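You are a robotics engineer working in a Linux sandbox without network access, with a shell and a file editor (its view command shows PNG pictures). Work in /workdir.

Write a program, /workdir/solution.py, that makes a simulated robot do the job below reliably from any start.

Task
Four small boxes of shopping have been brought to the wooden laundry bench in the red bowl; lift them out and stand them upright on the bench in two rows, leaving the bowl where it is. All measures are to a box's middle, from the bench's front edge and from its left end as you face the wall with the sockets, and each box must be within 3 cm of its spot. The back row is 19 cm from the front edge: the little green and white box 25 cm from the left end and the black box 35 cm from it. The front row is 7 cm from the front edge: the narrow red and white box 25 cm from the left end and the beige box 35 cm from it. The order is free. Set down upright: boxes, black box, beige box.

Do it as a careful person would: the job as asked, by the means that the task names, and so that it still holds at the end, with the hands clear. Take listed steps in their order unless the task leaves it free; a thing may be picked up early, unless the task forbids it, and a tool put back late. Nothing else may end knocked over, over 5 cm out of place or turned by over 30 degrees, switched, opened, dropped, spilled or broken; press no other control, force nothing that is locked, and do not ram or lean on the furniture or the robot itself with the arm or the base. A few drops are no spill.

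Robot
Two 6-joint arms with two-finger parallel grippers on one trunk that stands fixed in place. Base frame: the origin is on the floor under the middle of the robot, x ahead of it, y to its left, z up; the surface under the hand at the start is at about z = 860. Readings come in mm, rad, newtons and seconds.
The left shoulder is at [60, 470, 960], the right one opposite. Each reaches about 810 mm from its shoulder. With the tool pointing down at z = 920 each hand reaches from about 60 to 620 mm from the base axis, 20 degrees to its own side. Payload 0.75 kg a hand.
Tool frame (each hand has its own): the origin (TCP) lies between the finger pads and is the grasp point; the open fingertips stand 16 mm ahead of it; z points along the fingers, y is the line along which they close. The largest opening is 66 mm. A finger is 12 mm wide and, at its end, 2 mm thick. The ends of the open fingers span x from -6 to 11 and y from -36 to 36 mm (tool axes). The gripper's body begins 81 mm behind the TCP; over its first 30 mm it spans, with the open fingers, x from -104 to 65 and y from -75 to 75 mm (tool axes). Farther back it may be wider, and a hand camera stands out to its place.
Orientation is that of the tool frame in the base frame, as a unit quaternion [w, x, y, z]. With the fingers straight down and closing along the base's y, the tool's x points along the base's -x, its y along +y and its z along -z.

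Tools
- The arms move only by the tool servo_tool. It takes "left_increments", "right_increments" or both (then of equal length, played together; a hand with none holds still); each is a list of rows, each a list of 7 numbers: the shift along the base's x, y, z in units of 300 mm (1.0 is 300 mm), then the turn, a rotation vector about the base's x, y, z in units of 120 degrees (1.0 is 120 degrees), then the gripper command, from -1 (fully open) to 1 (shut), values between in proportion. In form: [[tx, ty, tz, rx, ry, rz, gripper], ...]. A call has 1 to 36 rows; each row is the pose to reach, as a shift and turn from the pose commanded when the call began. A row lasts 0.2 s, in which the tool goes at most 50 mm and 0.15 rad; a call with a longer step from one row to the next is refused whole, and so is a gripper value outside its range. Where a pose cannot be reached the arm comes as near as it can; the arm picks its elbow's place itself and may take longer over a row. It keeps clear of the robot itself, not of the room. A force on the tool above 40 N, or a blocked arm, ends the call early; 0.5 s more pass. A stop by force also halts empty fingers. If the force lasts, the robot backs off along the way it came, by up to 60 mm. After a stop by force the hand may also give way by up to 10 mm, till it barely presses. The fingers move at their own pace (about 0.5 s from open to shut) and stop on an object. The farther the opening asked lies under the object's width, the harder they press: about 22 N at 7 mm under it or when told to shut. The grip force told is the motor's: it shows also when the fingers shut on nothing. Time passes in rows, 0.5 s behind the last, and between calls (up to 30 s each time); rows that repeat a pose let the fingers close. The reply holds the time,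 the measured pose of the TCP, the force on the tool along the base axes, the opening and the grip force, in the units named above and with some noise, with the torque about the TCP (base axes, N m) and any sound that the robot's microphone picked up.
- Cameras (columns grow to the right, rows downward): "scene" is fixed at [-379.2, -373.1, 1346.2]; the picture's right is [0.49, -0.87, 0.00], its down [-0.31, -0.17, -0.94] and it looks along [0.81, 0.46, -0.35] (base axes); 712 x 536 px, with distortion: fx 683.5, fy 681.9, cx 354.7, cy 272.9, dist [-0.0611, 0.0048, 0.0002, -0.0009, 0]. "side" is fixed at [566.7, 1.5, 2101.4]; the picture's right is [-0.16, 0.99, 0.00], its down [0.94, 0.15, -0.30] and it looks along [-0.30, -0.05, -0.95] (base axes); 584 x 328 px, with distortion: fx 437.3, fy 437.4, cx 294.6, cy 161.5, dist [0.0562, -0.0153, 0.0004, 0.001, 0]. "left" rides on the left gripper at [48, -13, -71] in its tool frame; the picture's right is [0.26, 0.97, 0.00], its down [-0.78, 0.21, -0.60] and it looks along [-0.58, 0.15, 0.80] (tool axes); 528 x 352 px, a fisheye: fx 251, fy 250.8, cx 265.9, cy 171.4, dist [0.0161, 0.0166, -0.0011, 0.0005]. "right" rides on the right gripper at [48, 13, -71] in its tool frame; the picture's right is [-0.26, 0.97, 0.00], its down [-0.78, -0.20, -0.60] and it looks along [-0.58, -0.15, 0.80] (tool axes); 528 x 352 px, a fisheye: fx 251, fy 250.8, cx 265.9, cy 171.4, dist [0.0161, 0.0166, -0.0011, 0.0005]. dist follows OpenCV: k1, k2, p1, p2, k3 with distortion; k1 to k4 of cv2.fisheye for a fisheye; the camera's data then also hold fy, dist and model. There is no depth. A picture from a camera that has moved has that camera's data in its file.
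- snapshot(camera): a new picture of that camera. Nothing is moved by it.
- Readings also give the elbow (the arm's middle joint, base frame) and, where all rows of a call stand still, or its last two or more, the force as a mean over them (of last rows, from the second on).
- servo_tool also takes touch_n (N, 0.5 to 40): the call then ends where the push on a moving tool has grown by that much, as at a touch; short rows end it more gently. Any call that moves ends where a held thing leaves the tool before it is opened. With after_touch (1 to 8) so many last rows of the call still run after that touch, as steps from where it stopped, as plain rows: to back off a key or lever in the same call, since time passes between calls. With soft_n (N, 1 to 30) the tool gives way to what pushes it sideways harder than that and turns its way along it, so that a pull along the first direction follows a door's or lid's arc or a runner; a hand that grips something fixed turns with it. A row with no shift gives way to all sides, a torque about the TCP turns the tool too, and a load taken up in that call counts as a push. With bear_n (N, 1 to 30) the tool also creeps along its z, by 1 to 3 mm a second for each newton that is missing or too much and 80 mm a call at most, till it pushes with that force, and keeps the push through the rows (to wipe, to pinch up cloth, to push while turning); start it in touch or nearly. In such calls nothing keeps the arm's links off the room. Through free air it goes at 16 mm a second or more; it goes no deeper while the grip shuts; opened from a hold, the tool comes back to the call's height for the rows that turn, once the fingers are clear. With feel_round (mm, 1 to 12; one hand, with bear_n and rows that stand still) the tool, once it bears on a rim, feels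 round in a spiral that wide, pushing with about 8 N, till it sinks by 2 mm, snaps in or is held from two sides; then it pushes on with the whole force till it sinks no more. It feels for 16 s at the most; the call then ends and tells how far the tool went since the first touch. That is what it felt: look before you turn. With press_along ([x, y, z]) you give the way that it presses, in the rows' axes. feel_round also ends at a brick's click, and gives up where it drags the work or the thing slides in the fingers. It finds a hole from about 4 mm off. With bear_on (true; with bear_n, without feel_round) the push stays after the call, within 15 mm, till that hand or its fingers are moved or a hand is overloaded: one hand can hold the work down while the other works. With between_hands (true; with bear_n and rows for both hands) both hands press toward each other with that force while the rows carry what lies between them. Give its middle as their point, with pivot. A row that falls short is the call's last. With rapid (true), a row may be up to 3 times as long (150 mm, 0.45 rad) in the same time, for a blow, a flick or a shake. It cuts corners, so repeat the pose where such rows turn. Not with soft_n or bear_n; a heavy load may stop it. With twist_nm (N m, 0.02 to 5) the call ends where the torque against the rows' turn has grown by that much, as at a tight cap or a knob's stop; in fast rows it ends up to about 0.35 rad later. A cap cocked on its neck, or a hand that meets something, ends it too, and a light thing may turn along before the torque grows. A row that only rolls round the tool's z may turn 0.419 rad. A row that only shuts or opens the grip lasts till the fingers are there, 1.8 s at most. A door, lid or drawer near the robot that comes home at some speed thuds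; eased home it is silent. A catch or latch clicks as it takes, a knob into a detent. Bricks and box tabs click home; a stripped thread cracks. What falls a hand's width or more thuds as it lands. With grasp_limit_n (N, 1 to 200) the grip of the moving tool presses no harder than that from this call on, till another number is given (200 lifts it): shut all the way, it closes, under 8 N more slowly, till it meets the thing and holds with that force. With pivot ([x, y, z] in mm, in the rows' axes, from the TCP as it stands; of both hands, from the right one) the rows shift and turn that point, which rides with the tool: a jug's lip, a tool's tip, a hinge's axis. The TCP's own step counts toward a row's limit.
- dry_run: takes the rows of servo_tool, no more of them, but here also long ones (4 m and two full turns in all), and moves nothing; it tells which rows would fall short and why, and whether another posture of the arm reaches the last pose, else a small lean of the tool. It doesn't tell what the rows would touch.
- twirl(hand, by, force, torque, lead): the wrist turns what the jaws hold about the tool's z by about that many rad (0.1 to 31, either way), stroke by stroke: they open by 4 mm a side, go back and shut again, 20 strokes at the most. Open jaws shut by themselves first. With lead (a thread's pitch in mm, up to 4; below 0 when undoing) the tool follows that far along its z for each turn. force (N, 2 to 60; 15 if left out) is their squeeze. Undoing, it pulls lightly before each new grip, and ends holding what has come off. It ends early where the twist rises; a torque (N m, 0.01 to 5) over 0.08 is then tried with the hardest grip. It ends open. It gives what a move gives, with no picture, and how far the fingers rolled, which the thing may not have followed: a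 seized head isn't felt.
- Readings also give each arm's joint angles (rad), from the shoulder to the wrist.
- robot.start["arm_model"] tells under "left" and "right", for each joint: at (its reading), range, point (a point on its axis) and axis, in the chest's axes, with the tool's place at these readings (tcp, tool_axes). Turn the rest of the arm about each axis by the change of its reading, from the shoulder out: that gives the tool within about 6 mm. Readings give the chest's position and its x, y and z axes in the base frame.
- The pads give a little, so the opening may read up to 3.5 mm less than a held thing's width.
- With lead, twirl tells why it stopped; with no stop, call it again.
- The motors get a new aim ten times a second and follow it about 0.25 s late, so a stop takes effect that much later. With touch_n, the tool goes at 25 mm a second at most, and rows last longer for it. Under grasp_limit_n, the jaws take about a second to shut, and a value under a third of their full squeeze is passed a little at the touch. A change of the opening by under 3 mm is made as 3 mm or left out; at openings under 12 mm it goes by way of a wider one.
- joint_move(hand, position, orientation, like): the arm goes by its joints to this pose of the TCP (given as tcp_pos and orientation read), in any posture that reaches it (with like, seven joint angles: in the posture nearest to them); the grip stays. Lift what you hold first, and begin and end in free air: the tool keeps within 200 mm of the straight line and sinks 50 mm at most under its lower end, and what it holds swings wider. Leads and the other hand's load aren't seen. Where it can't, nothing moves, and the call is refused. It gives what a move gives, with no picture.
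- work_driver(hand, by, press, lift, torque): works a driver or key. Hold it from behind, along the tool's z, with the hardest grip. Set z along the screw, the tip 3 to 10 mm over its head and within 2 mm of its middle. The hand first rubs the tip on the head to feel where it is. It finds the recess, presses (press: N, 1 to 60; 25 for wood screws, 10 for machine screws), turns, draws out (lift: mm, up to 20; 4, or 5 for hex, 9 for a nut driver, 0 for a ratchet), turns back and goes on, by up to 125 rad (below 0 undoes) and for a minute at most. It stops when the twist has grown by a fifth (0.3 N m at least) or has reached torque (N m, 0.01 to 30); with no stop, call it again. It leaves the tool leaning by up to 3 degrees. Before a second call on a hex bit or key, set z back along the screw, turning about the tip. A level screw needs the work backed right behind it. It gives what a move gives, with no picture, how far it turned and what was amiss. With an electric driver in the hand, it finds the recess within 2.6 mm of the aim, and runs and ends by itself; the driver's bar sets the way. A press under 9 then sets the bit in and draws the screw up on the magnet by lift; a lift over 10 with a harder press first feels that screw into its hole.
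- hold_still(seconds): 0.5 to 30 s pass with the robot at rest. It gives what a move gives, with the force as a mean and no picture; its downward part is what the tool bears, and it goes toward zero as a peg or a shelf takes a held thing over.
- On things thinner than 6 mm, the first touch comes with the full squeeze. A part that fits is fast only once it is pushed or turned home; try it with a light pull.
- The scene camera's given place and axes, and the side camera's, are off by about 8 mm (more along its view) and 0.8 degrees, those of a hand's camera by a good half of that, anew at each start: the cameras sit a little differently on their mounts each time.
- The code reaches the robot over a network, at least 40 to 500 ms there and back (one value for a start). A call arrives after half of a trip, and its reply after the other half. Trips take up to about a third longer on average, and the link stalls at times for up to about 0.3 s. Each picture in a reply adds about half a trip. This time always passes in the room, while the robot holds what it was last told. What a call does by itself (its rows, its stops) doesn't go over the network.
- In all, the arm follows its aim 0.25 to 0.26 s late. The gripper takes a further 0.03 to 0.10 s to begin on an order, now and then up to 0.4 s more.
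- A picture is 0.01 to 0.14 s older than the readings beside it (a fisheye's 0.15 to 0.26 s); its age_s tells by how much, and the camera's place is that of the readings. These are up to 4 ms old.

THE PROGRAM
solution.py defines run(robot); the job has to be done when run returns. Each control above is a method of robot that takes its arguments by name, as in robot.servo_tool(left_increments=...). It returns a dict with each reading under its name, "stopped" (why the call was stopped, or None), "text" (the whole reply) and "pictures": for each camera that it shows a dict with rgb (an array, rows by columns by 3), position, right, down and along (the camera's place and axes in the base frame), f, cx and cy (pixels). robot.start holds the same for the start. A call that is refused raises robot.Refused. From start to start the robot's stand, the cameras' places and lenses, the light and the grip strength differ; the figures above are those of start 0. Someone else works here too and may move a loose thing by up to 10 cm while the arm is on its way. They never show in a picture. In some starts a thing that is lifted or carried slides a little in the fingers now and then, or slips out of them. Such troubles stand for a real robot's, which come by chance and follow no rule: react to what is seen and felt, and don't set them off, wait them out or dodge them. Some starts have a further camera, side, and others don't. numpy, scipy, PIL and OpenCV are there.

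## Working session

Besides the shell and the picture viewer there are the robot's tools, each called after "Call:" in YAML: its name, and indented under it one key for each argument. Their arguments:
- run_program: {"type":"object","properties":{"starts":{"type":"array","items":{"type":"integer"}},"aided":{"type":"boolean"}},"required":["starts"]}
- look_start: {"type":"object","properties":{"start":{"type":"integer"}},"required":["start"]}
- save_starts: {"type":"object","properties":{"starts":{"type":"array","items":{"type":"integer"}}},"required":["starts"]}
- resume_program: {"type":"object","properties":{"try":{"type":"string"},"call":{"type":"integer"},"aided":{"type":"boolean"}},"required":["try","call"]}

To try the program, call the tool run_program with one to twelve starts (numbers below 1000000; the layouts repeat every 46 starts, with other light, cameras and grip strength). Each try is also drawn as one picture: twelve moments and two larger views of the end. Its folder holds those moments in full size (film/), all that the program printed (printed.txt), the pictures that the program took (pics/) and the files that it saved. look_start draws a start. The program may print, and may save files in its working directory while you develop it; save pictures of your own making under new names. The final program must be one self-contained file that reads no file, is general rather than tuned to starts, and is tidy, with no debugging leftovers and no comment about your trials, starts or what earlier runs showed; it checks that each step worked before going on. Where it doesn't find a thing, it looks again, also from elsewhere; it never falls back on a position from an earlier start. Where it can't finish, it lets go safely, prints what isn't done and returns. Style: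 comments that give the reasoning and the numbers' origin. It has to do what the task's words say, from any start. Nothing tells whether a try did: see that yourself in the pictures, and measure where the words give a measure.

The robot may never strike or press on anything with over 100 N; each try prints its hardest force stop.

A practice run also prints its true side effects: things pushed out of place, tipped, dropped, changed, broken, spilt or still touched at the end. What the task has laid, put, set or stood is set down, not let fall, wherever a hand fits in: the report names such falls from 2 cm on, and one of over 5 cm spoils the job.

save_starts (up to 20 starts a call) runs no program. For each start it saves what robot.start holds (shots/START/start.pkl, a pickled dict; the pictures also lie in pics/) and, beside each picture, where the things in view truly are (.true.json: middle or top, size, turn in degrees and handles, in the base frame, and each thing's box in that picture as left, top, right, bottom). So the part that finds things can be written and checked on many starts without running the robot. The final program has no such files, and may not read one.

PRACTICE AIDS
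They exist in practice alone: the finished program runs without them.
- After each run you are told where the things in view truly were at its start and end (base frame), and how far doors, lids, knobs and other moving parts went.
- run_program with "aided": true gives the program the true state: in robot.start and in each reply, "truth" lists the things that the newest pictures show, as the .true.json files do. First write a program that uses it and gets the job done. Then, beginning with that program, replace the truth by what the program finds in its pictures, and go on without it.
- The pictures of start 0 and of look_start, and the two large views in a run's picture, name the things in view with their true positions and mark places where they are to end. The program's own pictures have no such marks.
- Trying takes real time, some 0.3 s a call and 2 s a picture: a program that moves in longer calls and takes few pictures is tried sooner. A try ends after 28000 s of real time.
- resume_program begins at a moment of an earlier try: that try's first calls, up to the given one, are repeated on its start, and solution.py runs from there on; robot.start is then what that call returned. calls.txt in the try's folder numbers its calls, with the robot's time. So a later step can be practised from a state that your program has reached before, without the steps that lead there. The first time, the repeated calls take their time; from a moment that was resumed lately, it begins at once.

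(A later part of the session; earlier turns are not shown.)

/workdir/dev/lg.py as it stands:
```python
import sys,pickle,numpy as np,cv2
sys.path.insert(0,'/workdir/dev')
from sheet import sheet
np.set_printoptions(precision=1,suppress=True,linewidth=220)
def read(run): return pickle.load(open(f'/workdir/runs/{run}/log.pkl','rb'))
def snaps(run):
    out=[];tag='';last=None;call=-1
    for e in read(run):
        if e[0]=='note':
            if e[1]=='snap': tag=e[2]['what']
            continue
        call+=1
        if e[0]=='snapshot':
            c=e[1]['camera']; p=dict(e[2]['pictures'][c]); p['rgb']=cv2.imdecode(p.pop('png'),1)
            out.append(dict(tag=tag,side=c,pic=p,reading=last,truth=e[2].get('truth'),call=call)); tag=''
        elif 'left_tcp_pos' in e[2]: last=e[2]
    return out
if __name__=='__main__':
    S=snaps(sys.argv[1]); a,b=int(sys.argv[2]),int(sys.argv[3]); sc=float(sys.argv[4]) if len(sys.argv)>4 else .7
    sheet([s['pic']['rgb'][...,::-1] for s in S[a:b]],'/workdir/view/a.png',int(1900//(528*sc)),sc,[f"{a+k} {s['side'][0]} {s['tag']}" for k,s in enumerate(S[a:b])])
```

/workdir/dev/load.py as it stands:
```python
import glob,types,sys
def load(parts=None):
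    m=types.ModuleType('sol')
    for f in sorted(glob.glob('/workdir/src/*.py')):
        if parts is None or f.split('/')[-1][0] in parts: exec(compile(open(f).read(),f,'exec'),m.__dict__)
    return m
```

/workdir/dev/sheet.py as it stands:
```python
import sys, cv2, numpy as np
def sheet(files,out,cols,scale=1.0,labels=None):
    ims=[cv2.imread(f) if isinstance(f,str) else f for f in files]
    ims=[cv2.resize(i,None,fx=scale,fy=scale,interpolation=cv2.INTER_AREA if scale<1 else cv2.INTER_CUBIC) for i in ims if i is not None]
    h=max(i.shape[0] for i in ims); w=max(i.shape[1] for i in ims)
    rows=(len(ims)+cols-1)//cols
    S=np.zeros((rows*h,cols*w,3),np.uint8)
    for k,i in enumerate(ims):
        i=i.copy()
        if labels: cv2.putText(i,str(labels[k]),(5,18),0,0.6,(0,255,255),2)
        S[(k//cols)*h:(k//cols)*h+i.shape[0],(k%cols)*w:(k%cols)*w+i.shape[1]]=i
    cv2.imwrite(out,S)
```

Call:
run_program:
  starts: [86,87,88,89,90,91,92,93,94,95,96,97]
  aided: true

```text
start 86: the program ran to its end; ended at 484 s after 199 calls; force stops 0; side effects: none; picture: runs/041_start86/film.png
truly, at the start (base frame, mm): laces box middle [315.0, -110.0, 924.0], turned -90.0 degrees; laundry bench top [441.0, -520.0, 860.0], turned -90.0 degrees; floss box middle [405.0, -110.0, 899.0], turned -90.0 degrees; black dye box middle [405.0, -200.0, 914.0], turned -90.0 degrees; plasters box middle [315.0, -200.0, 914.0], turned -90.0 degrees; washing up bowl middle [360.0, -200.0, 935.0], turned 0.0 degrees; comb middle [520.0, 20.0, 862.0], turned -90.0 degrees; folded glasses middle [570.0, 240.0, 881.0], turned -90.0 degrees; rechargeable battery middle [580.0, -350.0, 885.0], turned -90.0 degrees; wristwatch middle [620.0, 70.0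, 865.0], turned -90.0 degrees; rechargeable battery middle [565.0, -390.0, 885.0], turned -90.0 degrees; toothbrush middle [620.0, -192.0, 869.0], turned -180.0 degrees; laundry bench left top drawer middle [399.0, 75.0, 659.0], slid to 0.0 (shut 0.0, open 390.0); rechargeable battery middle [580.0, -430.0, 885.0], turned -90.0 degrees
truly, at the end (base frame, mm): laces box middle [273.0, 128.0, 920.0], turned 179.0 degrees; laundry bench top [441.0, -520.0, 860.0], turned -90.0 degrees; floss box middle [392.0, 128.0, 895.0], turned 90.0 degrees; black dye box middle [393.0, 30.0, 910.0], turned -91.0 degrees; plasters box middle [271.0, 31.0, 910.0], turned -90.0 degrees; washing up bowl middle [360.0, -200.0, 935.0], turned 0.0 degrees; rechargeable battery middle [565.0, -390.0, 885.0], turned -90.0 degrees; rechargeable battery middle [580.0, -430.0, 885.0], turned -90.0 degrees; comb middle [520.0, 20.0, 862.0], turned -90.0 degrees; rechargeable battery middle [580.0, -350.0, 885.0], turned -90.0 degrees; handkerchief middle [554.0, -565.0, 861.0], its own corners [[469.0, -476.0, 862.0], [465.0, -639.0, 862.0], [629.0, -649.0, 861.0], [634.0, -484.0, 862.0]], 100% lying open; folded glasses middle [570.0, 240.0, 881.0], turned -90.0 degrees; wristwatch middle [620.0, 70.0, 865.0], turned -90.0 degrees; electric toothbrush head middle [676.0, -625.0, 1065.0], turned to -0.0 degrees (shut 0.0, open 360.0)
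truly, parts that move: laundry bench left top drawer slides from 0 (shut) to 390 (open) mm: 0 at the start, 0 to 0 on the way, 0 at the end; electric toothbrush head turns from 0 (shut) to 360 (open) degrees: -0 at the start, -0 to -0 on the way, -0 at the end; bathroom door handle turns from 0 (shut) to 40 (open) degrees: -0 at the start, -0 to -0 on the way, -0 at the end; door latch bolt slides from 0 (shut) to 9 (open) mm: -0 at the start, -0 to -0 on the way, -0 at the end; bathroom door turns from 0 (shut) to 100 (open) degrees: 92 at the start, 92 to 92 on the way, 92 at the end; ultraviolet steriliser start button slides from 0 (shut) to 3 (open) mm: -0 at the start, -0 to -0 on the way, -0 at the end; ultrasonic cleaner start button slides from 0 (shut) to 3 (open) mm: -0 at the start, -0 to -0 on the way, -0 at the end
All four boxes stand on their spots.

start 87: the program ran to its end; ended at 512 s after 223 calls; force stops 0; side effects: none; picture: runs/041_start87/film.png
truly, at the start (base frame, mm): laces box middle [315.0, -60.0, 924.0], turned -90.0 degrees; floss box middle [405.0, -60.0, 899.0], turned -90.0 degrees; black dye box middle [405.0, -150.0, 914.0], turned -90.0 degrees; plasters box middle [315.0, -150.0, 914.0], turned -90.0 degrees; washing up bowl middle [360.0, -150.0, 935.0], turned 0.0 degrees; comb middle [520.0, 70.0, 862.0], turned -90.0 degrees; folded glasses middle [570.0, 290.0, 881.0], turned -90.0 degrees; mouth guard middle [530.0, -120.0, 865.0], turned -90.0 degrees; wristwatch middle [620.0, 120.0, 865.0], turned -90.0 degrees; rechargeable battery middle [580.0, -300.0, 885.0], turned -90.0 degrees; ultrasonic cleaner start button middle [712.0, 200.0, 915.0], slid to -0.0 (shut 0.0, open 3.0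); toothbrush middle [620.0, -142.0, 869.0], turned -180.0 degrees; rechargeable battery middle [565.0, -340.0, 885.0], turned -90.0 degrees; sponge middle [642.0, 371.0, 876.0]
truly, at the end (base frame, mm): laces box middle [273.0, 184.0, 920.0], turned -180.0 degrees; laundry bench top [441.0, -470.0, 860.0], turned -90.0 degrees; floss box middle [390.0, 179.0, 895.0], turned 90.0 degrees; black dye box middle [391.0, 79.0, 910.0], turned -90.0 degrees; plasters box middle [274.0, 78.0, 910.0], turned -89.0 degrees; washing up bowl middle [360.0, -150.0, 935.0], turned 0.0 degrees; comb middle [520.0, 70.0, 862.0], turned -90.0 degrees; rechargeable battery middle [565.0, -340.0, 885.0], turned -90.0 degrees; rechargeable battery middle [580.0, -380.0, 885.0], turned -90.0 degrees; handkerchief middle [554.0, -515.0, 861.0], its own corners [[469.0, -426.0, 862.0], [465.0, -589.0, 862.0], [629.0, -599.0, 861.0], [634.0, -434.0, 862.0]], 100% lying open; rechargeable battery middle [580.0, -300.0, 885.0], turned -90.0 degrees; folded glasses middle [570.0, 290.0, 881.0], turned -90.0 degrees; wristwatch middle [620.0, 120.0, 865.0], turned -90.0 degrees; electric toothbrush head middle [676.0, -575.0, 1065.0], turned to -0.0 degrees (shut 0.0, open 360.0); mouth guard middle [530.0, -120.0, 865.0], turned -90.0 degrees; electric toothbrush middle [685.0, -575.0, 965.0], turned -90.0 degrees
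truly, parts that move: ultrasonic cleaner start button slides from 0 (shut) to 3 (open) mm: -0 at the start, -0 to -0 on the way, -0 at the end; bathroom door handle turns from 0 (shut) to 40 (open) degrees: -0 at the start, -0 to -0 on the way, -0 at the end; bathroom door turns from 0 (shut) to 100 (open) degrees: 92 at the start, 92 to 92 on the way, 92 at the end; ultraviolet steriliser start button slides from 0 (shut) to 3 (open) mm: -0 at the start, -0 to -0 on the way, -0 at the end; battery charger contact lid turns from 0 (shut) to 160 (open) degrees: -0 at the start, -0 to -0 on the way, -0 at the end; electric toothbrush head turns from 0 (shut) to 360 (open) degrees: -0 at the start, -0 to -0 on the way, -0 at the end; ultrasonic cleaner lid turns from 0 (shut) to 100 (open) degrees: -0 at the start, -0 to -0 on the way, -0 at the end; laundry bench left top drawer slides from 0 (shut) to 390 (open) mm: 0 at the start, 0 to 0 on the way, 0 at the end
All four boxes stand on their spots.

start 88: the program ran to its end; ended at 436 s after 173 calls; force stops 0; side effects: none; picture: runs/041_start88/film.png
truly, at the start (base frame, mm): laces box middle [315.0, -110.0, 924.0], turned -90.0 degrees; floss box middle [405.0, -110.0, 899.0], turned -90.0 degrees; black dye box middle [405.0, -200.0, 914.0], turned -90.0 degrees; plasters box middle [315.0, -200.0, 914.0], turned -90.0 degrees; washing up bowl middle [360.0, -200.0, 935.0], turned 0.0 degrees; comb middle [520.0, 20.0, 862.0], turned -90.0 degrees; folded glasses middle [570.0, 240.0, 881.0], turned -90.0 degrees; wristwatch middle [620.0, 70.0, 865.0], turned -90.0 degrees; rechargeable battery middle [580.0, -350.0, 885.0], turned -90.0 degrees; rechargeable battery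 middle [565.0, -390.0, 885.0], turned -90.0 degrees; toothbrush middle [620.0, -192.0, 869.0], turned -180.0 degrees; laundry bench left top drawer middle [399.0, 75.0, 659.0], slid to 0.0 (shut 0.0, open 390.0); rechargeable battery middle [580.0, -430.0, 885.0], turned -90.0 degrees
truly, at the end (base frame, mm): laces box middle [266.0, 127.0, 920.0], turned -90.0 degrees; laundry bench top [441.0, -520.0, 860.0], turned -90.0 degrees; floss box middle [390.0, 127.0, 895.0], turned 91.0 degrees; black dye box middle [388.0, 29.0, 910.0], turned -90.0 degrees; plasters box middle [270.0, 29.0, 910.0], turned -90.0 degrees; washing up bowl middle [360.0, -200.0, 935.0], turned 0.0 degrees; rechargeable battery middle [565.0, -390.0, 885.0], turned -90.0 degrees; rechargeable battery middle [580.0, -430.0, 885.0], turned -90.0 degrees; rechargeable battery middle [580.0, -350.0, 885.0], turned -90.0 degrees; comb middle [520.0, 20.0, 862.0], turned -90.0 degrees; handkerchief middle [554.0, -565.0, 861.0], its own corners [[469.0, -476.0, 862.0], [465.0, -639.0, 862.0], [629.0, -649.0, 861.0], [634.0, -484.0, 862.0]], 100% lying open; folded glasses middle [570.0, 240.0, 881.0], turned -90.0 degrees; electric toothbrush head middle [676.0, -625.0, 1065.0], turned to -0.0 degrees (shut 0.0, open 360.0); wristwatch middle [620.0, 70.0, 865.0], turned -90.0 degrees; toothbrush middle [620.0, -192.0, 869.0], turned -180.0 degrees
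truly, parts that move: laundry bench left top drawer slides from 0 (shut) to 390 (open) mm: 0 at the start, 0 to 0 on the way, 0 at the end; bathroom door handle turns from 0 (shut) to 40 (open) degrees: -0 at the start, -0 to -0 on the way, -0 at the end; door latch bolt slides from 0 (shut) to 9 (open) mm: -0 at the start, -0 to -0 on the way, -0 at the end; bathroom door turns from 0 (shut) to 100 (open) degrees: 92 at the start, 92 to 92 on the way, 92 at the end; ultraviolet steriliser start button slides from 0 (shut) to 3 (open) mm: -0 at the start, -0 to -0 on the way, -0 at the end; electric toothbrush head turns from 0 (shut) to 360 (open) degrees: -0 at the start, -0 to -0 on the way, -0 at the end; ultrasonic cleaner start button slides from 0 (shut) to 3 (open) mm: -0 at the start, -0 to -0 on the way, -0 at the end; ultrasonic cleaner lid turns from 0 (shut) to 100 (open) degrees: -0 at the start, -0 to -0 on the way, -0 at the end
All four boxes stand on their spots.

start 89: the program ran to its end; ended at 555 s after 245 calls; force stops 0; side effects: none; picture: runs/041_start89/film.png
truly, at the start (base frame, mm): laces box middle [315.0, -60.0, 924.0], turned -90.0 degrees; laundry bench top [441.0, -470.0, 860.0], turned -90.0 degrees; floss box middle [405.0, -60.0, 899.0], turned -90.0 degrees; black dye box middle [405.0, -150.0, 914.0], turned -90.0 degrees; plasters box middle [315.0, -150.0, 914.0], turned -90.0 degrees; washing up bowl middle [360.0, -150.0, 935.0], turned 0.0 degrees; mouth guard middle [529.0, -120.0, 865.0], turned -90.0 degrees; rechargeable battery middle [580.0, -300.0, 885.0], turned -90.0 degrees; comb middle [520.0, 70.0, 862.0], turned -90.0 degrees; rechargeable battery middle [565.0, -340.0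, 885.0], turned -90.0 degrees; toothbrush middle [620.0, -143.0, 869.0], turned 180.0 degrees; rechargeable battery middle [580.0, -380.0, 885.0], turned -90.0 degrees; folded glasses middle [570.0, 290.0, 881.0], turned -90.0 degrees; ultraviolet steriliser start button middle [707.0, -140.0, 900.0], slid to -0.0 (shut 0.0, open 3.0); wristwatch middle [620.0, 120.0, 865.0], turned -90.0 degrees
truly, at the end (base frame, mm): laces box middle [271.0, 178.0, 920.0], turned -91.0 degrees; laundry bench top [441.0, -470.0, 860.0], turned -90.0 degrees; floss box middle [390.0, 176.0, 895.0], turned 90.0 degrees; black dye box middle [390.0, 75.0, 910.0], turned -91.0 degrees; plasters box middle [272.0, 76.0, 910.0], turned -90.0 degrees; washing up bowl middle [360.0, -150.0, 935.0], turned 0.0 degrees; comb middle [520.0, 70.0, 862.0], turned -90.0 degrees; rechargeable battery middle [565.0, -340.0, 885.0], turned -90.0 degrees; rechargeable battery middle [580.0, -380.0, 885.0], turned -90.0 degrees; handkerchief middle [554.0, -515.0, 861.0], its own corners [[469.0, -426.0, 862.0], [465.0, -589.0, 862.0], [629.0, -599.0, 861.0], [634.0, -434.0, 862.0]], 100% lying open; folded glasses middle [570.0, 290.0, 881.0], turned -90.0 degrees; rechargeable battery middle [580.0, -300.0, 885.0], turned -90.0 degrees; wristwatch middle [620.0, 120.0, 865.0], turned -90.0 degrees; electric toothbrush head middle [675.0, -575.0, 1065.0], turned to -0.0 degrees (shut 0.0, open 360.0); mouth guard middle [529.0, -120.0, 865.0], turned -90.0 degrees; bobbin middle [550.0, -680.0, 866.0], turned -90.0 degrees
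truly, parts that move: ultraviolet steriliser start button slides from 0 (shut) to 3 (open) mm: -0 at the start, -0 to -0 on the way, -0 at the end; electric toothbrush head turns from 0 (shut) to 360 (open) degrees: -0 at the start, -0 to -0 on the way, -0 at the end; laundry bench left top drawer slides from 0 (shut) to 390 (open) mm: 0 at the start, 0 to 0 on the way, 0 at the end; bathroom door handle turns from 0 (shut) to 40 (open) degrees: -0 at the start, -0 to -0 on the way, -0 at the end; door latch bolt slides from 0 (shut) to 9 (open) mm: -0 at the start, -0 to -0 on the way, -0 at the end; bathroom door turns from 0 (shut) to 100 (open) degrees: 92 at the start, 92 to 92 on the way, 92 at the end; ultrasonic cleaner start button slides from 0 (shut) to 3 (open) mm: -0 at the start, -0 to -0 on the way, -0 at the end
All four boxes stand on their spots.

start 90: the program ran to its end; ended at 406 s after 173 calls; force stops 0; side effects: none; picture: runs/041_start90/film.png
truly, at the start (base frame, mm): laces box middle [315.0, -110.0, 924.0], turned -90.0 degrees; laundry bench top [441.0, -520.0, 860.0], turned -90.0 degrees; floss box middle [405.0, -110.0, 899.0], turned -90.0 degrees; black dye box middle [405.0, -200.0, 914.0], turned -90.0 degrees; plasters box middle [315.0, -200.0, 914.0], turned -90.0 degrees; washing up bowl middle [360.0, -200.0, 935.0], turned 0.0 degrees; rechargeable battery middle [580.0, -350.0, 885.0], turned -90.0 degrees; rechargeable battery middle [565.0, -390.0, 885.0], turned -90.0 degrees; comb middle [520.0, 20.0, 862.0], turned -90.0 degrees; toothbrush middle [620.0, -192.0, 869.0], turned -180.0 degrees; rechargeable battery middle [580.0, -430.0, 885.0], turned -90.0 degrees; folded glasses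 middle [570.0, 240.0, 881.0], turned -90.0 degrees; wristwatch middle [620.0, 70.0, 865.0], turned -90.0 degrees; laundry bench left top drawer middle [399.0, 75.0, 659.0], slid to 0.0 (shut 0.0, open 390.0); battery charger contact lid middle [755.0, -370.0, 930.0], turned to -0.0 degrees (shut 0.0, open 160.0); handkerchief middle [554.0, -565.0, 861.0], its own corners [[469.0, -476.0, 862.0], [465.0, -639.0, 862.0], [629.0, -649.0, 861.0], [634.0, -484.0, 862.0]], 100% lying open
truly, at the end (base frame, mm): laces box middle [271.0, 133.0, 920.0], turned -90.0 degrees; laundry bench top [441.0, -520.0, 860.0], turned -90.0 degrees; floss box middle [390.0, 130.0, 895.0], turned 91.0 degrees; black dye box middle [391.0, 31.0, 910.0], turned -90.0 degrees; plasters box middle [272.0, 32.0, 910.0], turned -90.0 degrees; washing up bowl middle [360.0, -200.0, 935.0], turned 0.0 degrees; rechargeable battery middle [565.0, -390.0, 885.0], turned -90.0 degrees; rechargeable battery middle [580.0, -430.0, 885.0], turned -90.0 degrees; rechargeable battery middle [580.0, -350.0, 885.0], turned -90.0 degrees; comb middle [520.0, 20.0, 862.0], turned -90.0 degrees; handkerchief middle [554.0, -565.0, 861.0], its own corners [[469.0, -476.0, 862.0], [465.0, -639.0, 862.0], [629.0, -649.0, 861.0], [634.0, -484.0, 862.0]], 100% lying open; folded glasses middle [570.0, 240.0, 881.0], turned -90.0 degrees; wristwatch middle [620.0, 70.0, 865.0], turned -90.0 degrees; electric toothbrush head middle [676.0, -625.0, 1065.0], turned to -0.0 degrees (shut 0.0, open 360.0); toothbrush middle [620.0, -192.0, 869.0], turned -180.0 degrees
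truly, parts that move: laundry bench left top drawer slides from 0 (shut) to 390 (open) mm: 0 at the start, 0 to 0 on the way, 0 at the end; battery charger contact lid turns from 0 (shut) to 160 (open) degrees: -0 at the start, -0 to -0 on the way, -0 at the end; electric toothbrush head turns from 0 (shut) to 360 (open) degrees: -0 at the start, -0 to -0 on the way, -0 at the end; bathroom door handle turns from 0 (shut) to 40 (open) degrees: -0 at the start, -0 to -0 on the way, -0 at the end; door latch bolt slides from 0 (shut) to 9 (open) mm: -0 at the start, -0 to -0 on the way, -0 at the end; bathroom door turns from 0 (shut) to 100 (open) degrees: 92 at the start, 92 to 92 on the way, 92 at the end; ultraviolet steriliser start button slides from 0 (shut) to 3 (open) mm: -0 at the start, -0 to -0 on the way, -0 at the end; ultrasonic cleaner start button slides from 0 (shut) to 3 (open) mm: -0 at the start, -0 to -0 on the way, -0 at the end
All four boxes stand on their spots.

start 91: the program ran to its end; ended at 423 s after 173 calls; force stops 0; side effects: none; picture: runs/041_start91/film.png
truly, at the start (base frame, mm): laces box middle [315.0, -110.0, 924.0], turned -90.0 degrees; laundry bench top [441.0, -520.0, 860.0], turned -90.0 degrees; floss box middle [405.0, -110.0, 899.0], turned -90.0 degrees; black dye box middle [405.0, -200.0, 914.0], turned -90.0 degrees; plasters box middle [315.0, -200.0, 914.0], turned -90.0 degrees; washing up bowl middle [360.0, -200.0, 935.0], turned 0.0 degrees; comb middle [520.0, 20.0, 862.0], turned -90.0 degrees; toothbrush middle [620.0, -192.0, 869.0], turned -180.0 degrees; folded glasses middle [570.0, 240.0, 881.0], turned -90.0 degrees; wristwatch middle [620.0, 70.0, 865.0], turned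 -90.0 degrees; laundry bench left top drawer middle [399.0, 75.0, 659.0], slid to 0.0 (shut 0.0, open 390.0)
truly, at the end (base frame, mm): laces box middle [270.0, 131.0, 920.0], turned -90.0 degrees; laundry bench top [441.0, -520.0, 860.0], turned -90.0 degrees; floss box middle [392.0, 127.0, 895.0], turned 90.0 degrees; black dye box middle [391.0, 27.0, 910.0], turned -90.0 degrees; plasters box middle [268.0, 28.0, 910.0], turned -90.0 degrees; washing up bowl middle [360.0, -200.0, 935.0], turned 0.0 degrees; rechargeable battery middle [565.0, -390.0, 885.0], turned -90.0 degrees; rechargeable battery middle [580.0, -430.0, 885.0], turned -90.0 degrees; comb middle [520.0, 20.0, 862.0], turned -90.0 degrees; rechargeable battery middle [580.0, -350.0, 885.0], turned -90.0 degrees; handkerchief middle [554.0, -565.0, 861.0], its own corners [[469.0, -476.0, 862.0], [465.0, -639.0, 862.0], [629.0, -649.0, 861.0], [634.0, -484.0, 862.0]], 100% lying open; folded glasses middle [570.0, 240.0, 881.0], turned -90.0 degrees; wristwatch middle [620.0, 70.0, 865.0], turned -90.0 degrees; electric toothbrush head middle [676.0, -625.0, 1065.0], turned to -0.0 degrees (shut 0.0, open 360.0); toothbrush middle [620.0, -192.0, 869.0], turned -180.0 degrees
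truly, parts that move: laundry bench left top drawer slides from 0 (shut) to 390 (open) mm: 0 at the start, 0 to 0 on the way, 0 at the end; bathroom door handle turns from 0 (shut) to 40 (open) degrees: -0 at the start, -0 to -0 on the way, -0 at the end; door latch bolt slides from 0 (shut) to 9 (open) mm: -0 at the start, -0 to -0 on the way, -0 at the end; electric toothbrush head turns from 0 (shut) to 360 (open) degrees: -0 at the start, -0 to -0 on the way, -0 at the end; bathroom door turns from 0 (shut) to 100 (open) degrees: 92 at the start, 92 to 92 on the way, 92 at the end; ultraviolet steriliser start button slides from 0 (shut) to 3 (open) mm: -0 at the start, -0 to -0 on the way, -0 at the end; ultraviolet steriliser lid turns from 0 (shut) to 100 (open) degrees: -0 at the start, -0 to -0 on the way, -0 at the end; ultrasonic cleaner start button slides from 0 (shut) to 3 (open) mm: -0 at the start, -0 to -0 on the way, -0 at the end
All four boxes stand on their spots.

start 92: the program ran to its end; ended at 353 s after 149 calls; force stops 0; side effects: none; picture: runs/041_start92/film.png
truly, at the start (base frame, mm): laces box middle [315.0, -160.0, 924.0], turned -90.0 degrees; laundry bench top [441.0, -570.0, 860.0], turned -90.0 degrees; floss box middle [405.0, -160.0, 899.0], turned -90.0 degrees; black dye box middle [405.0, -250.0, 914.0], turned -90.0 degrees; plasters box middle [315.0, -250.0, 914.0], turned -90.0 degrees; washing up bowl middle [360.0, -250.0, 935.0], turned 0.0 degrees; comb middle [520.0, -30.0, 862.0], turned -90.0 degrees; folded glasses middle [570.0, 190.0, 881.0], turned -90.0 degrees; wristwatch middle [620.0, 20.0, 865.0], turned -90.0 degrees; laundry bench left top drawer middle [399.0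, 25.0, 659.0], slid to 0.0 (shut 0.0, open 390.0); toothbrush middle [620.0, -243.0, 869.0], turned 180.0 degrees; rechargeable battery middle [580.0, -400.0, 885.0], turned -90.0 degrees; rechargeable battery middle [565.0, -440.0, 885.0], turned -90.0 degrees
truly, at the end (base frame, mm): laces box middle [271.0, 75.0, 920.0], turned -90.0 degrees; laundry bench top [441.0, -570.0, 860.0], turned -90.0 degrees; floss box middle [393.0, 81.0, 895.0], turned 91.0 degrees; black dye box middle [396.0, -26.0, 910.0], turned -90.0 degrees; plasters box middle [270.0, -23.0, 910.0], turned -90.0 degrees; washing up bowl middle [360.0, -250.0, 935.0], turned 0.0 degrees; rechargeable battery middle [565.0, -440.0, 885.0], turned -90.0 degrees; rechargeable battery middle [580.0, -400.0, 885.0], turned -90.0 degrees; rechargeable battery middle [580.0, -480.0, 885.0], turned -90.0 degrees; comb middle [520.0, -30.0, 862.0], turned -90.0 degrees; folded glasses middle [570.0, 190.0, 881.0], turned -90.0 degrees; handkerchief middle [554.0, -615.0, 861.0], its own corners [[469.0, -526.0, 862.0], [465.0, -689.0, 862.0], [629.0, -699.0, 861.0], [634.0, -534.0, 862.0]], 100% lying open; toothbrush middle [620.0, -243.0, 869.0], turned 180.0 degrees; wristwatch middle [620.0, 20.0, 865.0], turned -90.0 degrees; electric toothbrush head middle [675.0, -675.0, 1065.0], turned to -0.0 degrees (shut 0.0, open 360.0)
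truly, parts that move: laundry bench left top drawer slides from 0 (shut) to 390 (open) mm: 0 at the start, 0 to 0 on the way, 0 at the end; bathroom door handle turns from 0 (shut) to 40 (open) degrees: -0 at the start, -0 to -0 on the way, -0 at the end; bathroom door turns from 0 (shut) to 100 (open) degrees: 92 at the start, 92 to 92 on the way, 92 at the end; ultraviolet steriliser start button slides from 0 (shut) to 3 (open) mm: -0 at the start, -0 to -0 on the way, -0 at the end; door latch bolt slides from 0 (shut) to 9 (open) mm: -0 at the start, -0 to -0 on the way, -0 at the end; ultrasonic cleaner start button slides from 0 (shut) to 3 (open) mm: -0 at the start, -0 to -0 on the way, -0 at the end; ultraviolet steriliser lid turns from 0 (shut) to 100 (open) degrees: -0 at the start, -0 to -0 on the way, -0 at the end; electric toothbrush head turns from 0 (shut) to 360 (open) degrees: -0 at the start, -0 to -0 on the way, -0 at the end
All four boxes stand on their spots.

start 93: the program ran to its end; ended at 520 s after 225 calls; force stops 0; side effects: none; picture: runs/041_start93/film.png
truly, at the start (base frame, mm): laces box middle [315.0, -60.0, 924.0], turned -90.0 degrees; laundry bench top [441.0, -470.0, 860.0], turned -90.0 degrees; floss box middle [405.0, -60.0, 899.0], turned -90.0 degrees; black dye box middle [405.0, -150.0, 914.0], turned -90.0 degrees; plasters box middle [315.0, -150.0, 914.0], turned -90.0 degrees; washing up bowl middle [360.0, -150.0, 935.0], turned 0.0 degrees; comb middle [520.0, 70.0, 862.0], turned -90.0 degrees; folded glasses middle [570.0, 290.0, 881.0], turned -90.0 degrees; toothbrush middle [620.0, -143.0, 869.0], turned 180.0 degrees; rechargeable battery middle [565.0, -340.0, 885.0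], turned -90.0 degrees; wristwatch middle [620.0, 120.0, 865.0], turned -90.0 degrees; rechargeable battery middle [580.0, -380.0, 885.0], turned -90.0 degrees; laundry bench left top drawer middle [399.0, 125.0, 659.0], slid to 0.0 (shut 0.0, open 390.0); ultraviolet steriliser start button middle [707.0, -140.0, 900.0], slid to -0.0 (shut 0.0, open 3.0); ultrasonic cleaner start button middle [712.0, 200.0, 915.0], slid to -0.0 (shut 0.0, open 3.0); sponge middle [643.0, 371.0, 876.0]
truly, at the end (base frame, mm): laces box middle [271.0, 180.0, 920.0], turned -90.0 degrees; laundry bench top [441.0, -470.0, 860.0], turned -90.0 degrees; floss box middle [391.0, 180.0, 895.0], turned 91.0 degrees; black dye box middle [391.0, 81.0, 910.0], turned -90.0 degrees; plasters box middle [272.0, 79.0, 910.0], turned -89.0 degrees; washing up bowl middle [360.0, -150.0, 935.0], turned 0.0 degrees; comb middle [520.0, 70.0, 862.0], turned -90.0 degrees; rechargeable battery middle [565.0, -340.0, 885.0], turned -90.0 degrees; rechargeable battery middle [580.0, -380.0, 885.0], turned -90.0 degrees; handkerchief middle [554.0, -515.0, 861.0], its own corners [[469.0, -426.0, 862.0], [465.0, -589.0, 862.0], [629.0, -599.0, 861.0], [634.0, -434.0, 862.0]], 100% lying open; folded glasses middle [570.0, 290.0, 881.0], turned -90.0 degrees; wristwatch middle [620.0, 120.0, 865.0], turned -90.0 degrees; electric toothbrush head middle [675.0, -575.0, 1065.0], turned to -0.0 degrees (shut 0.0, open 360.0); bobbin middle [550.0, -680.0, 866.0], turned -90.0 degrees; ultrasonic cleaner start button middle [712.0, 200.0, 915.0], slid to -0.0 (shut 0.0, open 3.0); electric toothbrush middle [685.0, -575.0, 965.0], turned -90.0 degrees
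truly, parts that move: laundry bench left top drawer slides from 0 (shut) to 390 (open) mm: 0 at the start, 0 to 0 on the way, 0 at the end; ultraviolet steriliser start button slides from 0 (shut) to 3 (open) mm: -0 at the start, -0 to -0 on the way, -0 at the end; ultrasonic cleaner start button slides from 0 (shut) to 3 (open) mm: -0 at the start, -0 to -0 on the way, -0 at the end; electric toothbrush head turns from 0 (shut) to 360 (open) degrees: -0 at the start, -0 to -0 on the way, -0 at the end; bathroom door handle turns from 0 (shut) to 40 (open) degrees: -0 at the start, -0 to -0 on the way, -0 at the end; door latch bolt slides from 0 (shut) to 9 (open) mm: -0 at the start, -0 to -0 on the way, -0 at the end; bathroom door turns from 0 (shut) to 100 (open) degrees: 92 at the start, 92 to 92 on the way, 92 at the end; battery charger contact lid turns from 0 (shut) to 160 (open) degrees: -0 at the start, -0 to -0 on the way, -0 at the end
All four boxes stand on their spots.

start 94: the program ran to its end; ended at 511 s after 199 calls; force stops 0; side effects: none; picture: runs/041_start94/film.png
truly, at the start (base frame, mm): laces box middle [315.0, -110.0, 924.0], turned -90.0 degrees; floss box middle [405.0, -110.0, 899.0], turned -90.0 degrees; black dye box middle [405.0, -200.0, 914.0], turned -90.0 degrees; plasters box middle [315.0, -200.0, 914.0], turned -90.0 degrees; washing up bowl middle [360.0, -200.0, 935.0], turned 0.0 degrees; comb middle [520.0, 20.0, 862.0], turned -90.0 degrees; folded glasses middle [570.0, 240.0, 881.0], turned -90.0 degrees; toothbrush middle [620.0, -192.0, 869.0], turned -180.0 degrees; rechargeable battery middle [580.0, -350.0, 885.0], turned -90.0 degrees; rechargeable battery middle [565.0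, -390.0, 885.0], turned -90.0 degrees; wristwatch middle [620.0, 70.0, 865.0], turned -90.0 degrees; laundry bench left top drawer middle [399.0, 75.0, 659.0], slid to 0.0 (shut 0.0, open 390.0); rechargeable battery middle [580.0, -430.0, 885.0], turned -90.0 degrees; ultraviolet steriliser start button middle [707.0, -190.0, 900.0], slid to -0.0 (shut 0.0, open 3.0)
truly, at the end (base frame, mm): laces box middle [272.0, 132.0, 920.0], turned 180.0 degrees; laundry bench top [441.0, -520.0, 860.0], turned -90.0 degrees; floss box middle [393.0, 126.0, 895.0], turned 89.0 degrees; black dye box middle [391.0, 27.0, 910.0], turned -91.0 degrees; plasters box middle [272.0, 28.0, 910.0], turned -90.0 degrees; washing up bowl middle [360.0, -200.0, 935.0], turned 0.0 degrees; rechargeable battery middle [565.0, -390.0, 885.0], turned -90.0 degrees; comb middle [520.0, 20.0, 862.0], turned -90.0 degrees; rechargeable battery middle [580.0, -430.0, 885.0], turned -90.0 degrees; rechargeable battery middle [580.0, -350.0, 885.0], turned -90.0 degrees; handkerchief middle [554.0, -565.0, 861.0], its own corners [[469.0, -476.0, 862.0], [465.0, -639.0, 862.0], [629.0, -649.0, 861.0], [634.0, -484.0, 862.0]], 100% lying open; folded glasses middle [570.0, 240.0, 881.0], turned -90.0 degrees; wristwatch middle [620.0, 70.0, 865.0], turned -90.0 degrees; electric toothbrush head middle [676.0, -625.0, 1065.0], turned to -0.0 degrees (shut 0.0, open 360.0)
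truly, parts that move: laundry bench left top drawer slides from 0 (shut) to 390 (open) mm: 0 at the start, 0 to 0 on the way, 0 at the end; ultraviolet steriliser start button slides from 0 (shut) to 3 (open) mm: -0 at the start, -0 to -0 on the way, -0 at the end; bathroom door handle turns from 0 (shut) to 40 (open) degrees: -0 at the start, -0 to -0 on the way, -0 at the end; bathroom door turns from 0 (shut) to 100 (open) degrees: 92 at the start, 92 to 92 on the way, 92 at the end; battery charger contact lid turns from 0 (shut) to 160 (open) degrees: -0 at the start, -0 to -0 on the way, -0 at the end; electric toothbrush head turns from 0 (shut) to 360 (open) degrees: -0 at the start, -0 to -0 on the way, -0 at the end; ultrasonic cleaner start button slides from 0 (shut) to 3 (open) mm: -0 at the start, -0 to -0 on the way, -0 at the end; ultraviolet steriliser lid turns from 0 (shut) to 100 (open) degrees: -0 at the start, -0 to -0 on the way, -0 at the end
All four boxes stand on their spots.

start 95: the program ran to its end; ended at 453 s after 174 calls; force stops 0; side effects: none; picture: runs/041_start95/film.png
truly, at the start (base frame, mm): laces box middle [315.0, -160.0, 924.0], turned -90.0 degrees; laundry bench top [441.0, -570.0, 860.0], turned -90.0 degrees; floss box middle [405.0, -160.0, 899.0], turned -90.0 degrees; black dye box middle [405.0, -250.0, 914.0], turned -90.0 degrees; plasters box middle [315.0, -250.0, 914.0], turned -90.0 degrees; washing up bowl middle [360.0, -250.0, 935.0], turned 0.0 degrees; comb middle [520.0, -30.0, 862.0], turned -90.0 degrees; folded glasses middle [570.0, 190.0, 881.0], turned -90.0 degrees; wristwatch middle [620.0, 20.0, 865.0], turned -90.0 degrees; laundry bench left top drawer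 middle [399.0, 25.0, 659.0], slid to 0.0 (shut 0.0, open 390.0); ultrasonic cleaner start button middle [712.0, 100.0, 915.0], slid to -0.0 (shut 0.0, open 3.0); sponge middle [642.0, 271.0, 876.0]
truly, at the end (base frame, mm): laces box middle [275.0, 77.0, 920.0], turned -178.0 degrees; laundry bench top [441.0, -570.0, 860.0], turned -90.0 degrees; floss box middle [398.0, 79.0, 895.0], turned 91.0 degrees; black dye box middle [403.0, -21.0, 910.0], turned -88.0 degrees; plasters box middle [283.0, -22.0, 910.0], turned -88.0 degrees; washing up bowl middle [360.0, -250.0, 935.0], turned 0.0 degrees; rechargeable battery middle [565.0, -440.0, 885.0], turned -90.0 degrees; rechargeable battery middle [580.0, -480.0, 885.0], turned -90.0 degrees; comb middle [520.0, -30.0, 862.0], turned -90.0 degrees; folded glasses middle [570.0, 190.0, 881.0], turned -90.0 degrees; handkerchief middle [554.0, -615.0, 861.0], its own corners [[469.0, -526.0, 862.0], [465.0, -689.0, 862.0], [629.0, -699.0, 861.0], [634.0, -534.0, 862.0]], 100% lying open; toothbrush middle [620.0, -242.0, 869.0], turned -180.0 degrees; wristwatch middle [620.0, 20.0, 865.0], turned -90.0 degrees; electric toothbrush head middle [676.0, -675.0, 1065.0], turned to -0.0 degrees (shut 0.0, open 360.0)
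truly, parts that move: laundry bench left top drawer slides from 0 (shut) to 390 (open) mm: 0 at the start, 0 to 0 on the way, 0 at the end; ultrasonic cleaner start button slides from 0 (shut) to 3 (open) mm: -0 at the start, -0 to -0 on the way, -0 at the end; bathroom door handle turns from 0 (shut) to 40 (open) degrees: -0 at the start, -0 to -0 on the way, -0 at the end; door latch bolt slides from 0 (shut) to 9 (open) mm: -0 at the start, -0 to -0 on the way, -0 at the end; electric toothbrush head turns from 0 (shut) to 360 (open) degrees: -0 at the start, -0 to -0 on the way, -0 at the end; bathroom door turns from 0 (shut) to 100 (open) degrees: 92 at the start, 92 to 92 on the way, 92 at the end; ultraviolet steriliser start button slides from 0 (shut) to 3 (open) mm: -0 at the start, -0 to -0 on the way, -0 at the end; battery charger contact lid turns from 0 (shut) to 160 (open) degrees: -0 at the start, -0 to -0 on the way, -0 at the end
All four boxes stand on their spots.

start 96: the program ran to its end; ended at 506 s after 221 calls; force stops 0; side effects: none; picture: runs/041_start96/film.png
truly, at the start (base frame, mm): laces box middle [315.0, -60.0, 924.0], turned -90.0 degrees; floss box middle [405.0, -60.0, 899.0], turned -90.0 degrees; black dye box middle [405.0, -150.0, 914.0], turned -90.0 degrees; plasters box middle [315.0, -150.0, 914.0], turned -90.0 degrees; washing up bowl middle [360.0, -150.0, 935.0], turned 0.0 degrees; comb middle [520.0, 70.0, 862.0], turned -90.0 degrees; toothbrush middle [620.0, -143.0, 869.0], turned 180.0 degrees; folded glasses middle [570.0, 290.0, 881.0], turned -90.0 degrees; wristwatch middle [620.0, 120.0, 865.0], turned -90.0 degrees
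truly, at the end (base frame, mm): laces box middle [271.0, 181.0, 920.0], turned 180.0 degrees; laundry bench top [441.0, -470.0, 860.0], turned -90.0 degrees; floss box middle [391.0, 179.0, 895.0], turned 91.0 degrees; black dye box middle [390.0, 78.0, 910.0], turned -91.0 degrees; plasters box middle [272.0, 76.0, 910.0], turned -90.0 degrees; washing up bowl middle [360.0, -150.0, 935.0], turned 0.0 degrees; comb middle [520.0, 70.0, 862.0], turned -90.0 degrees; rechargeable battery middle [565.0, -340.0, 885.0], turned -90.0 degrees; rechargeable battery middle [580.0, -380.0, 885.0], turned -90.0 degrees; handkerchief middle [554.0, -515.0, 861.0], its own corners [[469.0, -426.0, 862.0], [465.0, -589.0, 862.0], [629.0, -599.0, 861.0], [634.0, -434.0, 862.0]], 100% lying open; folded glasses middle [570.0, 290.0, 881.0], turned -90.0 degrees; wristwatch middle [620.0, 120.0, 865.0], turned -90.0 degrees; electric toothbrush head middle [675.0, -575.0, 1065.0], turned to -0.0 degrees (shut 0.0, open 360.0); electric toothbrush middle [685.0, -575.0, 965.0], turned -90.0 degrees; ultrasonic cleaner start button middle [712.0, 200.0, 915.0], slid to -0.0 (shut 0.0, open 3.0)
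truly, parts that move: laundry bench left top drawer slides from 0 (shut) to 390 (open) mm: 0 at the start, 0 to 0 on the way, 0 at the end; bathroom door handle turns from 0 (shut) to 40 (open) degrees: -0 at the start, -0 to -0 on the way, -0 at the end; door latch bolt slides from 0 (shut) to 9 (open) mm: -0 at the start, -0 to -0 on the way, -0 at the end; bathroom door turns from 0 (shut) to 100 (open) degrees: 92 at the start, 92 to 92 on the way, 92 at the end; ultraviolet steriliser start button slides from 0 (shut) to 3 (open) mm: -0 at the start, -0 to -0 on the way, -0 at the end; battery charger contact lid turns from 0 (shut) to 160 (open) degrees: -0 at the start, -0 to -0 on the way, -0 at the end; ultraviolet steriliser lid turns from 0 (shut) to 100 (open) degrees: -0 at the start, -0 to -0 on the way, -0 at the end; ultrasonic cleaner start button slides from 0 (shut) to 3 (open) mm: -0 at the start, -0 to -0 on the way, -0 at the end
All four boxes stand on their spots.

start 97: the program ran to its end; ended at 405 s after 174 calls; force stops 0; side effects: none; picture: runs/041_start97/film.png
truly, at the start (base frame, mm): laces box middle [315.0, -110.0, 924.0], turned -90.0 degrees; floss box middle [405.0, -110.0, 899.0], turned -90.0 degrees; black dye box middle [405.0, -200.0, 914.0], turned -90.0 degrees; plasters box middle [315.0, -200.0, 914.0], turned -90.0 degrees; washing up bowl middle [360.0, -200.0, 935.0], turned 0.0 degrees; comb middle [520.0, 20.0, 862.0], turned -90.0 degrees; folded glasses middle [570.0, 240.0, 881.0], turned -90.0 degrees; wristwatch middle [620.0, 70.0, 865.0], turned -90.0 degrees; rechargeable battery middle [580.0, -350.0, 885.0], turned -90.0 degrees; rechargeable battery middle [565.0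, -390.0, 885.0], turned -90.0 degrees; laundry bench left top drawer middle [399.0, 75.0, 659.0], slid to 0.0 (shut 0.0, open 390.0)
truly, at the end (base frame, mm): laces box middle [271.0, 125.0, 920.0], turned -90.0 degrees; laundry bench top [441.0, -520.0, 860.0], turned -90.0 degrees; floss box middle [391.0, 127.0, 895.0], turned 90.0 degrees; black dye box middle [388.0, 24.0, 910.0], turned -90.0 degrees; plasters box middle [271.0, 30.0, 910.0], turned -89.0 degrees; washing up bowl middle [360.0, -200.0, 935.0], turned 0.0 degrees; rechargeable battery middle [565.0, -390.0, 885.0], turned -90.0 degrees; rechargeable battery middle [580.0, -430.0, 885.0], turned -90.0 degrees; comb middle [520.0, 20.0, 862.0], turned -90.0 degrees; rechargeable battery middle [580.0, -350.0, 885.0], turned -90.0 degrees; handkerchief middle [554.0, -565.0, 861.0], its own corners [[469.0, -476.0, 862.0], [465.0, -639.0, 862.0], [629.0, -649.0, 861.0], [634.0, -484.0, 862.0]], 100% lying open; folded glasses middle [570.0, 240.0, 881.0], turned -90.0 degrees; wristwatch middle [620.0, 70.0, 865.0], turned -90.0 degrees; electric toothbrush head middle [675.0, -625.0, 1065.0], turned to -0.0 degrees (shut 0.0, open 360.0); toothbrush middle [620.0, -193.0, 869.0], turned 180.0 degrees
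truly, parts that move: laundry bench left top drawer slides from 0 (shut) to 390 (open) mm: 0 at the start, 0 to 0 on the way, 0 at the end; bathroom door handle turns from 0 (shut) to 40 (open) degrees: -0 at the start, -0 to -0 on the way, -0 at the end; door latch bolt slides from 0 (shut) to 9 (open) mm: -0 at the start, -0 to -0 on the way, -0 at the end; bathroom door turns from 0 (shut) to 100 (open) degrees: 92 at the start, 92 to 92 on the way, 92 at the end; ultraviolet steriliser start button slides from 0 (shut) to 3 (open) mm: -0 at the start, -0 to -0 on the way, -0 at the end; battery charger contact lid turns from 0 (shut) to 160 (open) degrees: -0 at the start, -0 to -0 on the way, -0 at the end; electric toothbrush head turns from 0 (shut) to 360 (open) degrees: -0 at the start, -0 to -0 on the way, -0 at the end; ultrasonic cleaner start button slides from 0 (shut) to 3 (open) mm: -0 at the start, -0 to -0 on the way, -0 at the end
All four boxes stand on their spots.
```

```bash
cd /workdir; export OMP_NUM_THREADS=1; for s in 86 87 88 89 90 91 92 93 94 95 96 97; do echo "== $s"; python3 dev/show.py 041_start$s xHLr | cut -c1-150; done; python3 - <<'EOF'
import sys; sys.path.insert(0,'dev')
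from lg import *
R=[e[2]['room'] for s in range(86,98) for e in read(f'041_start{s}') if e[0]=='note' and e[1]=='way']
print(len(R),np.sort(R)[:15])
EOF
```

```text
== 86
end t=484 calls 199 pictures 59
== 87
end t=512 calls 223 pictures 66
== 88
end t=436 calls 173 pictures 52
== 89
  #26 hand w49.0 change [ 9.3  0.  19.4 -0.  -1.4 -0. ] tilt 3 err [-3.  5. -1.] truetilt 3
  #40 hand w23.9 change [ 24.3  -0.1  35.6  -0.  -15.7  -0. ] tilt 16 err [-2.  5. -1.] truetilt 16
end t=555 calls 245 pictures 72
== 90
end t=406 calls 173 pictures 52
== 91
end t=422 calls 173 pictures 52
== 92
end t=353 calls 149 pictures 45
== 93
  #28 hand w49.2 change [ 3.1 -0.3  6.6  0.2 -0.3 -0.2] tilt 1 err [ 4.  3. -1.] truetilt 3
  #41 hand w24.1 change [ 5.7 -0.1 12.6  0.  -2.4 -0.1] tilt 3 err [5. 1. 0.] truetilt 3
  #49 hand w24.1 change [1.  0.3 7.  0.  1.6 0.2] tilt 2 err [5. 0. 3.] truetilt 10
end t=520 calls 225 pictures 67
== 94
end t=510 calls 199 pictures 59
== 95
end t=452 calls 174 pictures 52
== 96
end t=506 calls 221 pictures 66
== 97
end t=405 calls 174 pictures 52
163 [ 8.8  8.8  9.7 10.2 10.7 10.8 11.7 11.8 11.8 11.9 12.1 12.1 12.2 12.3 12.4]
```

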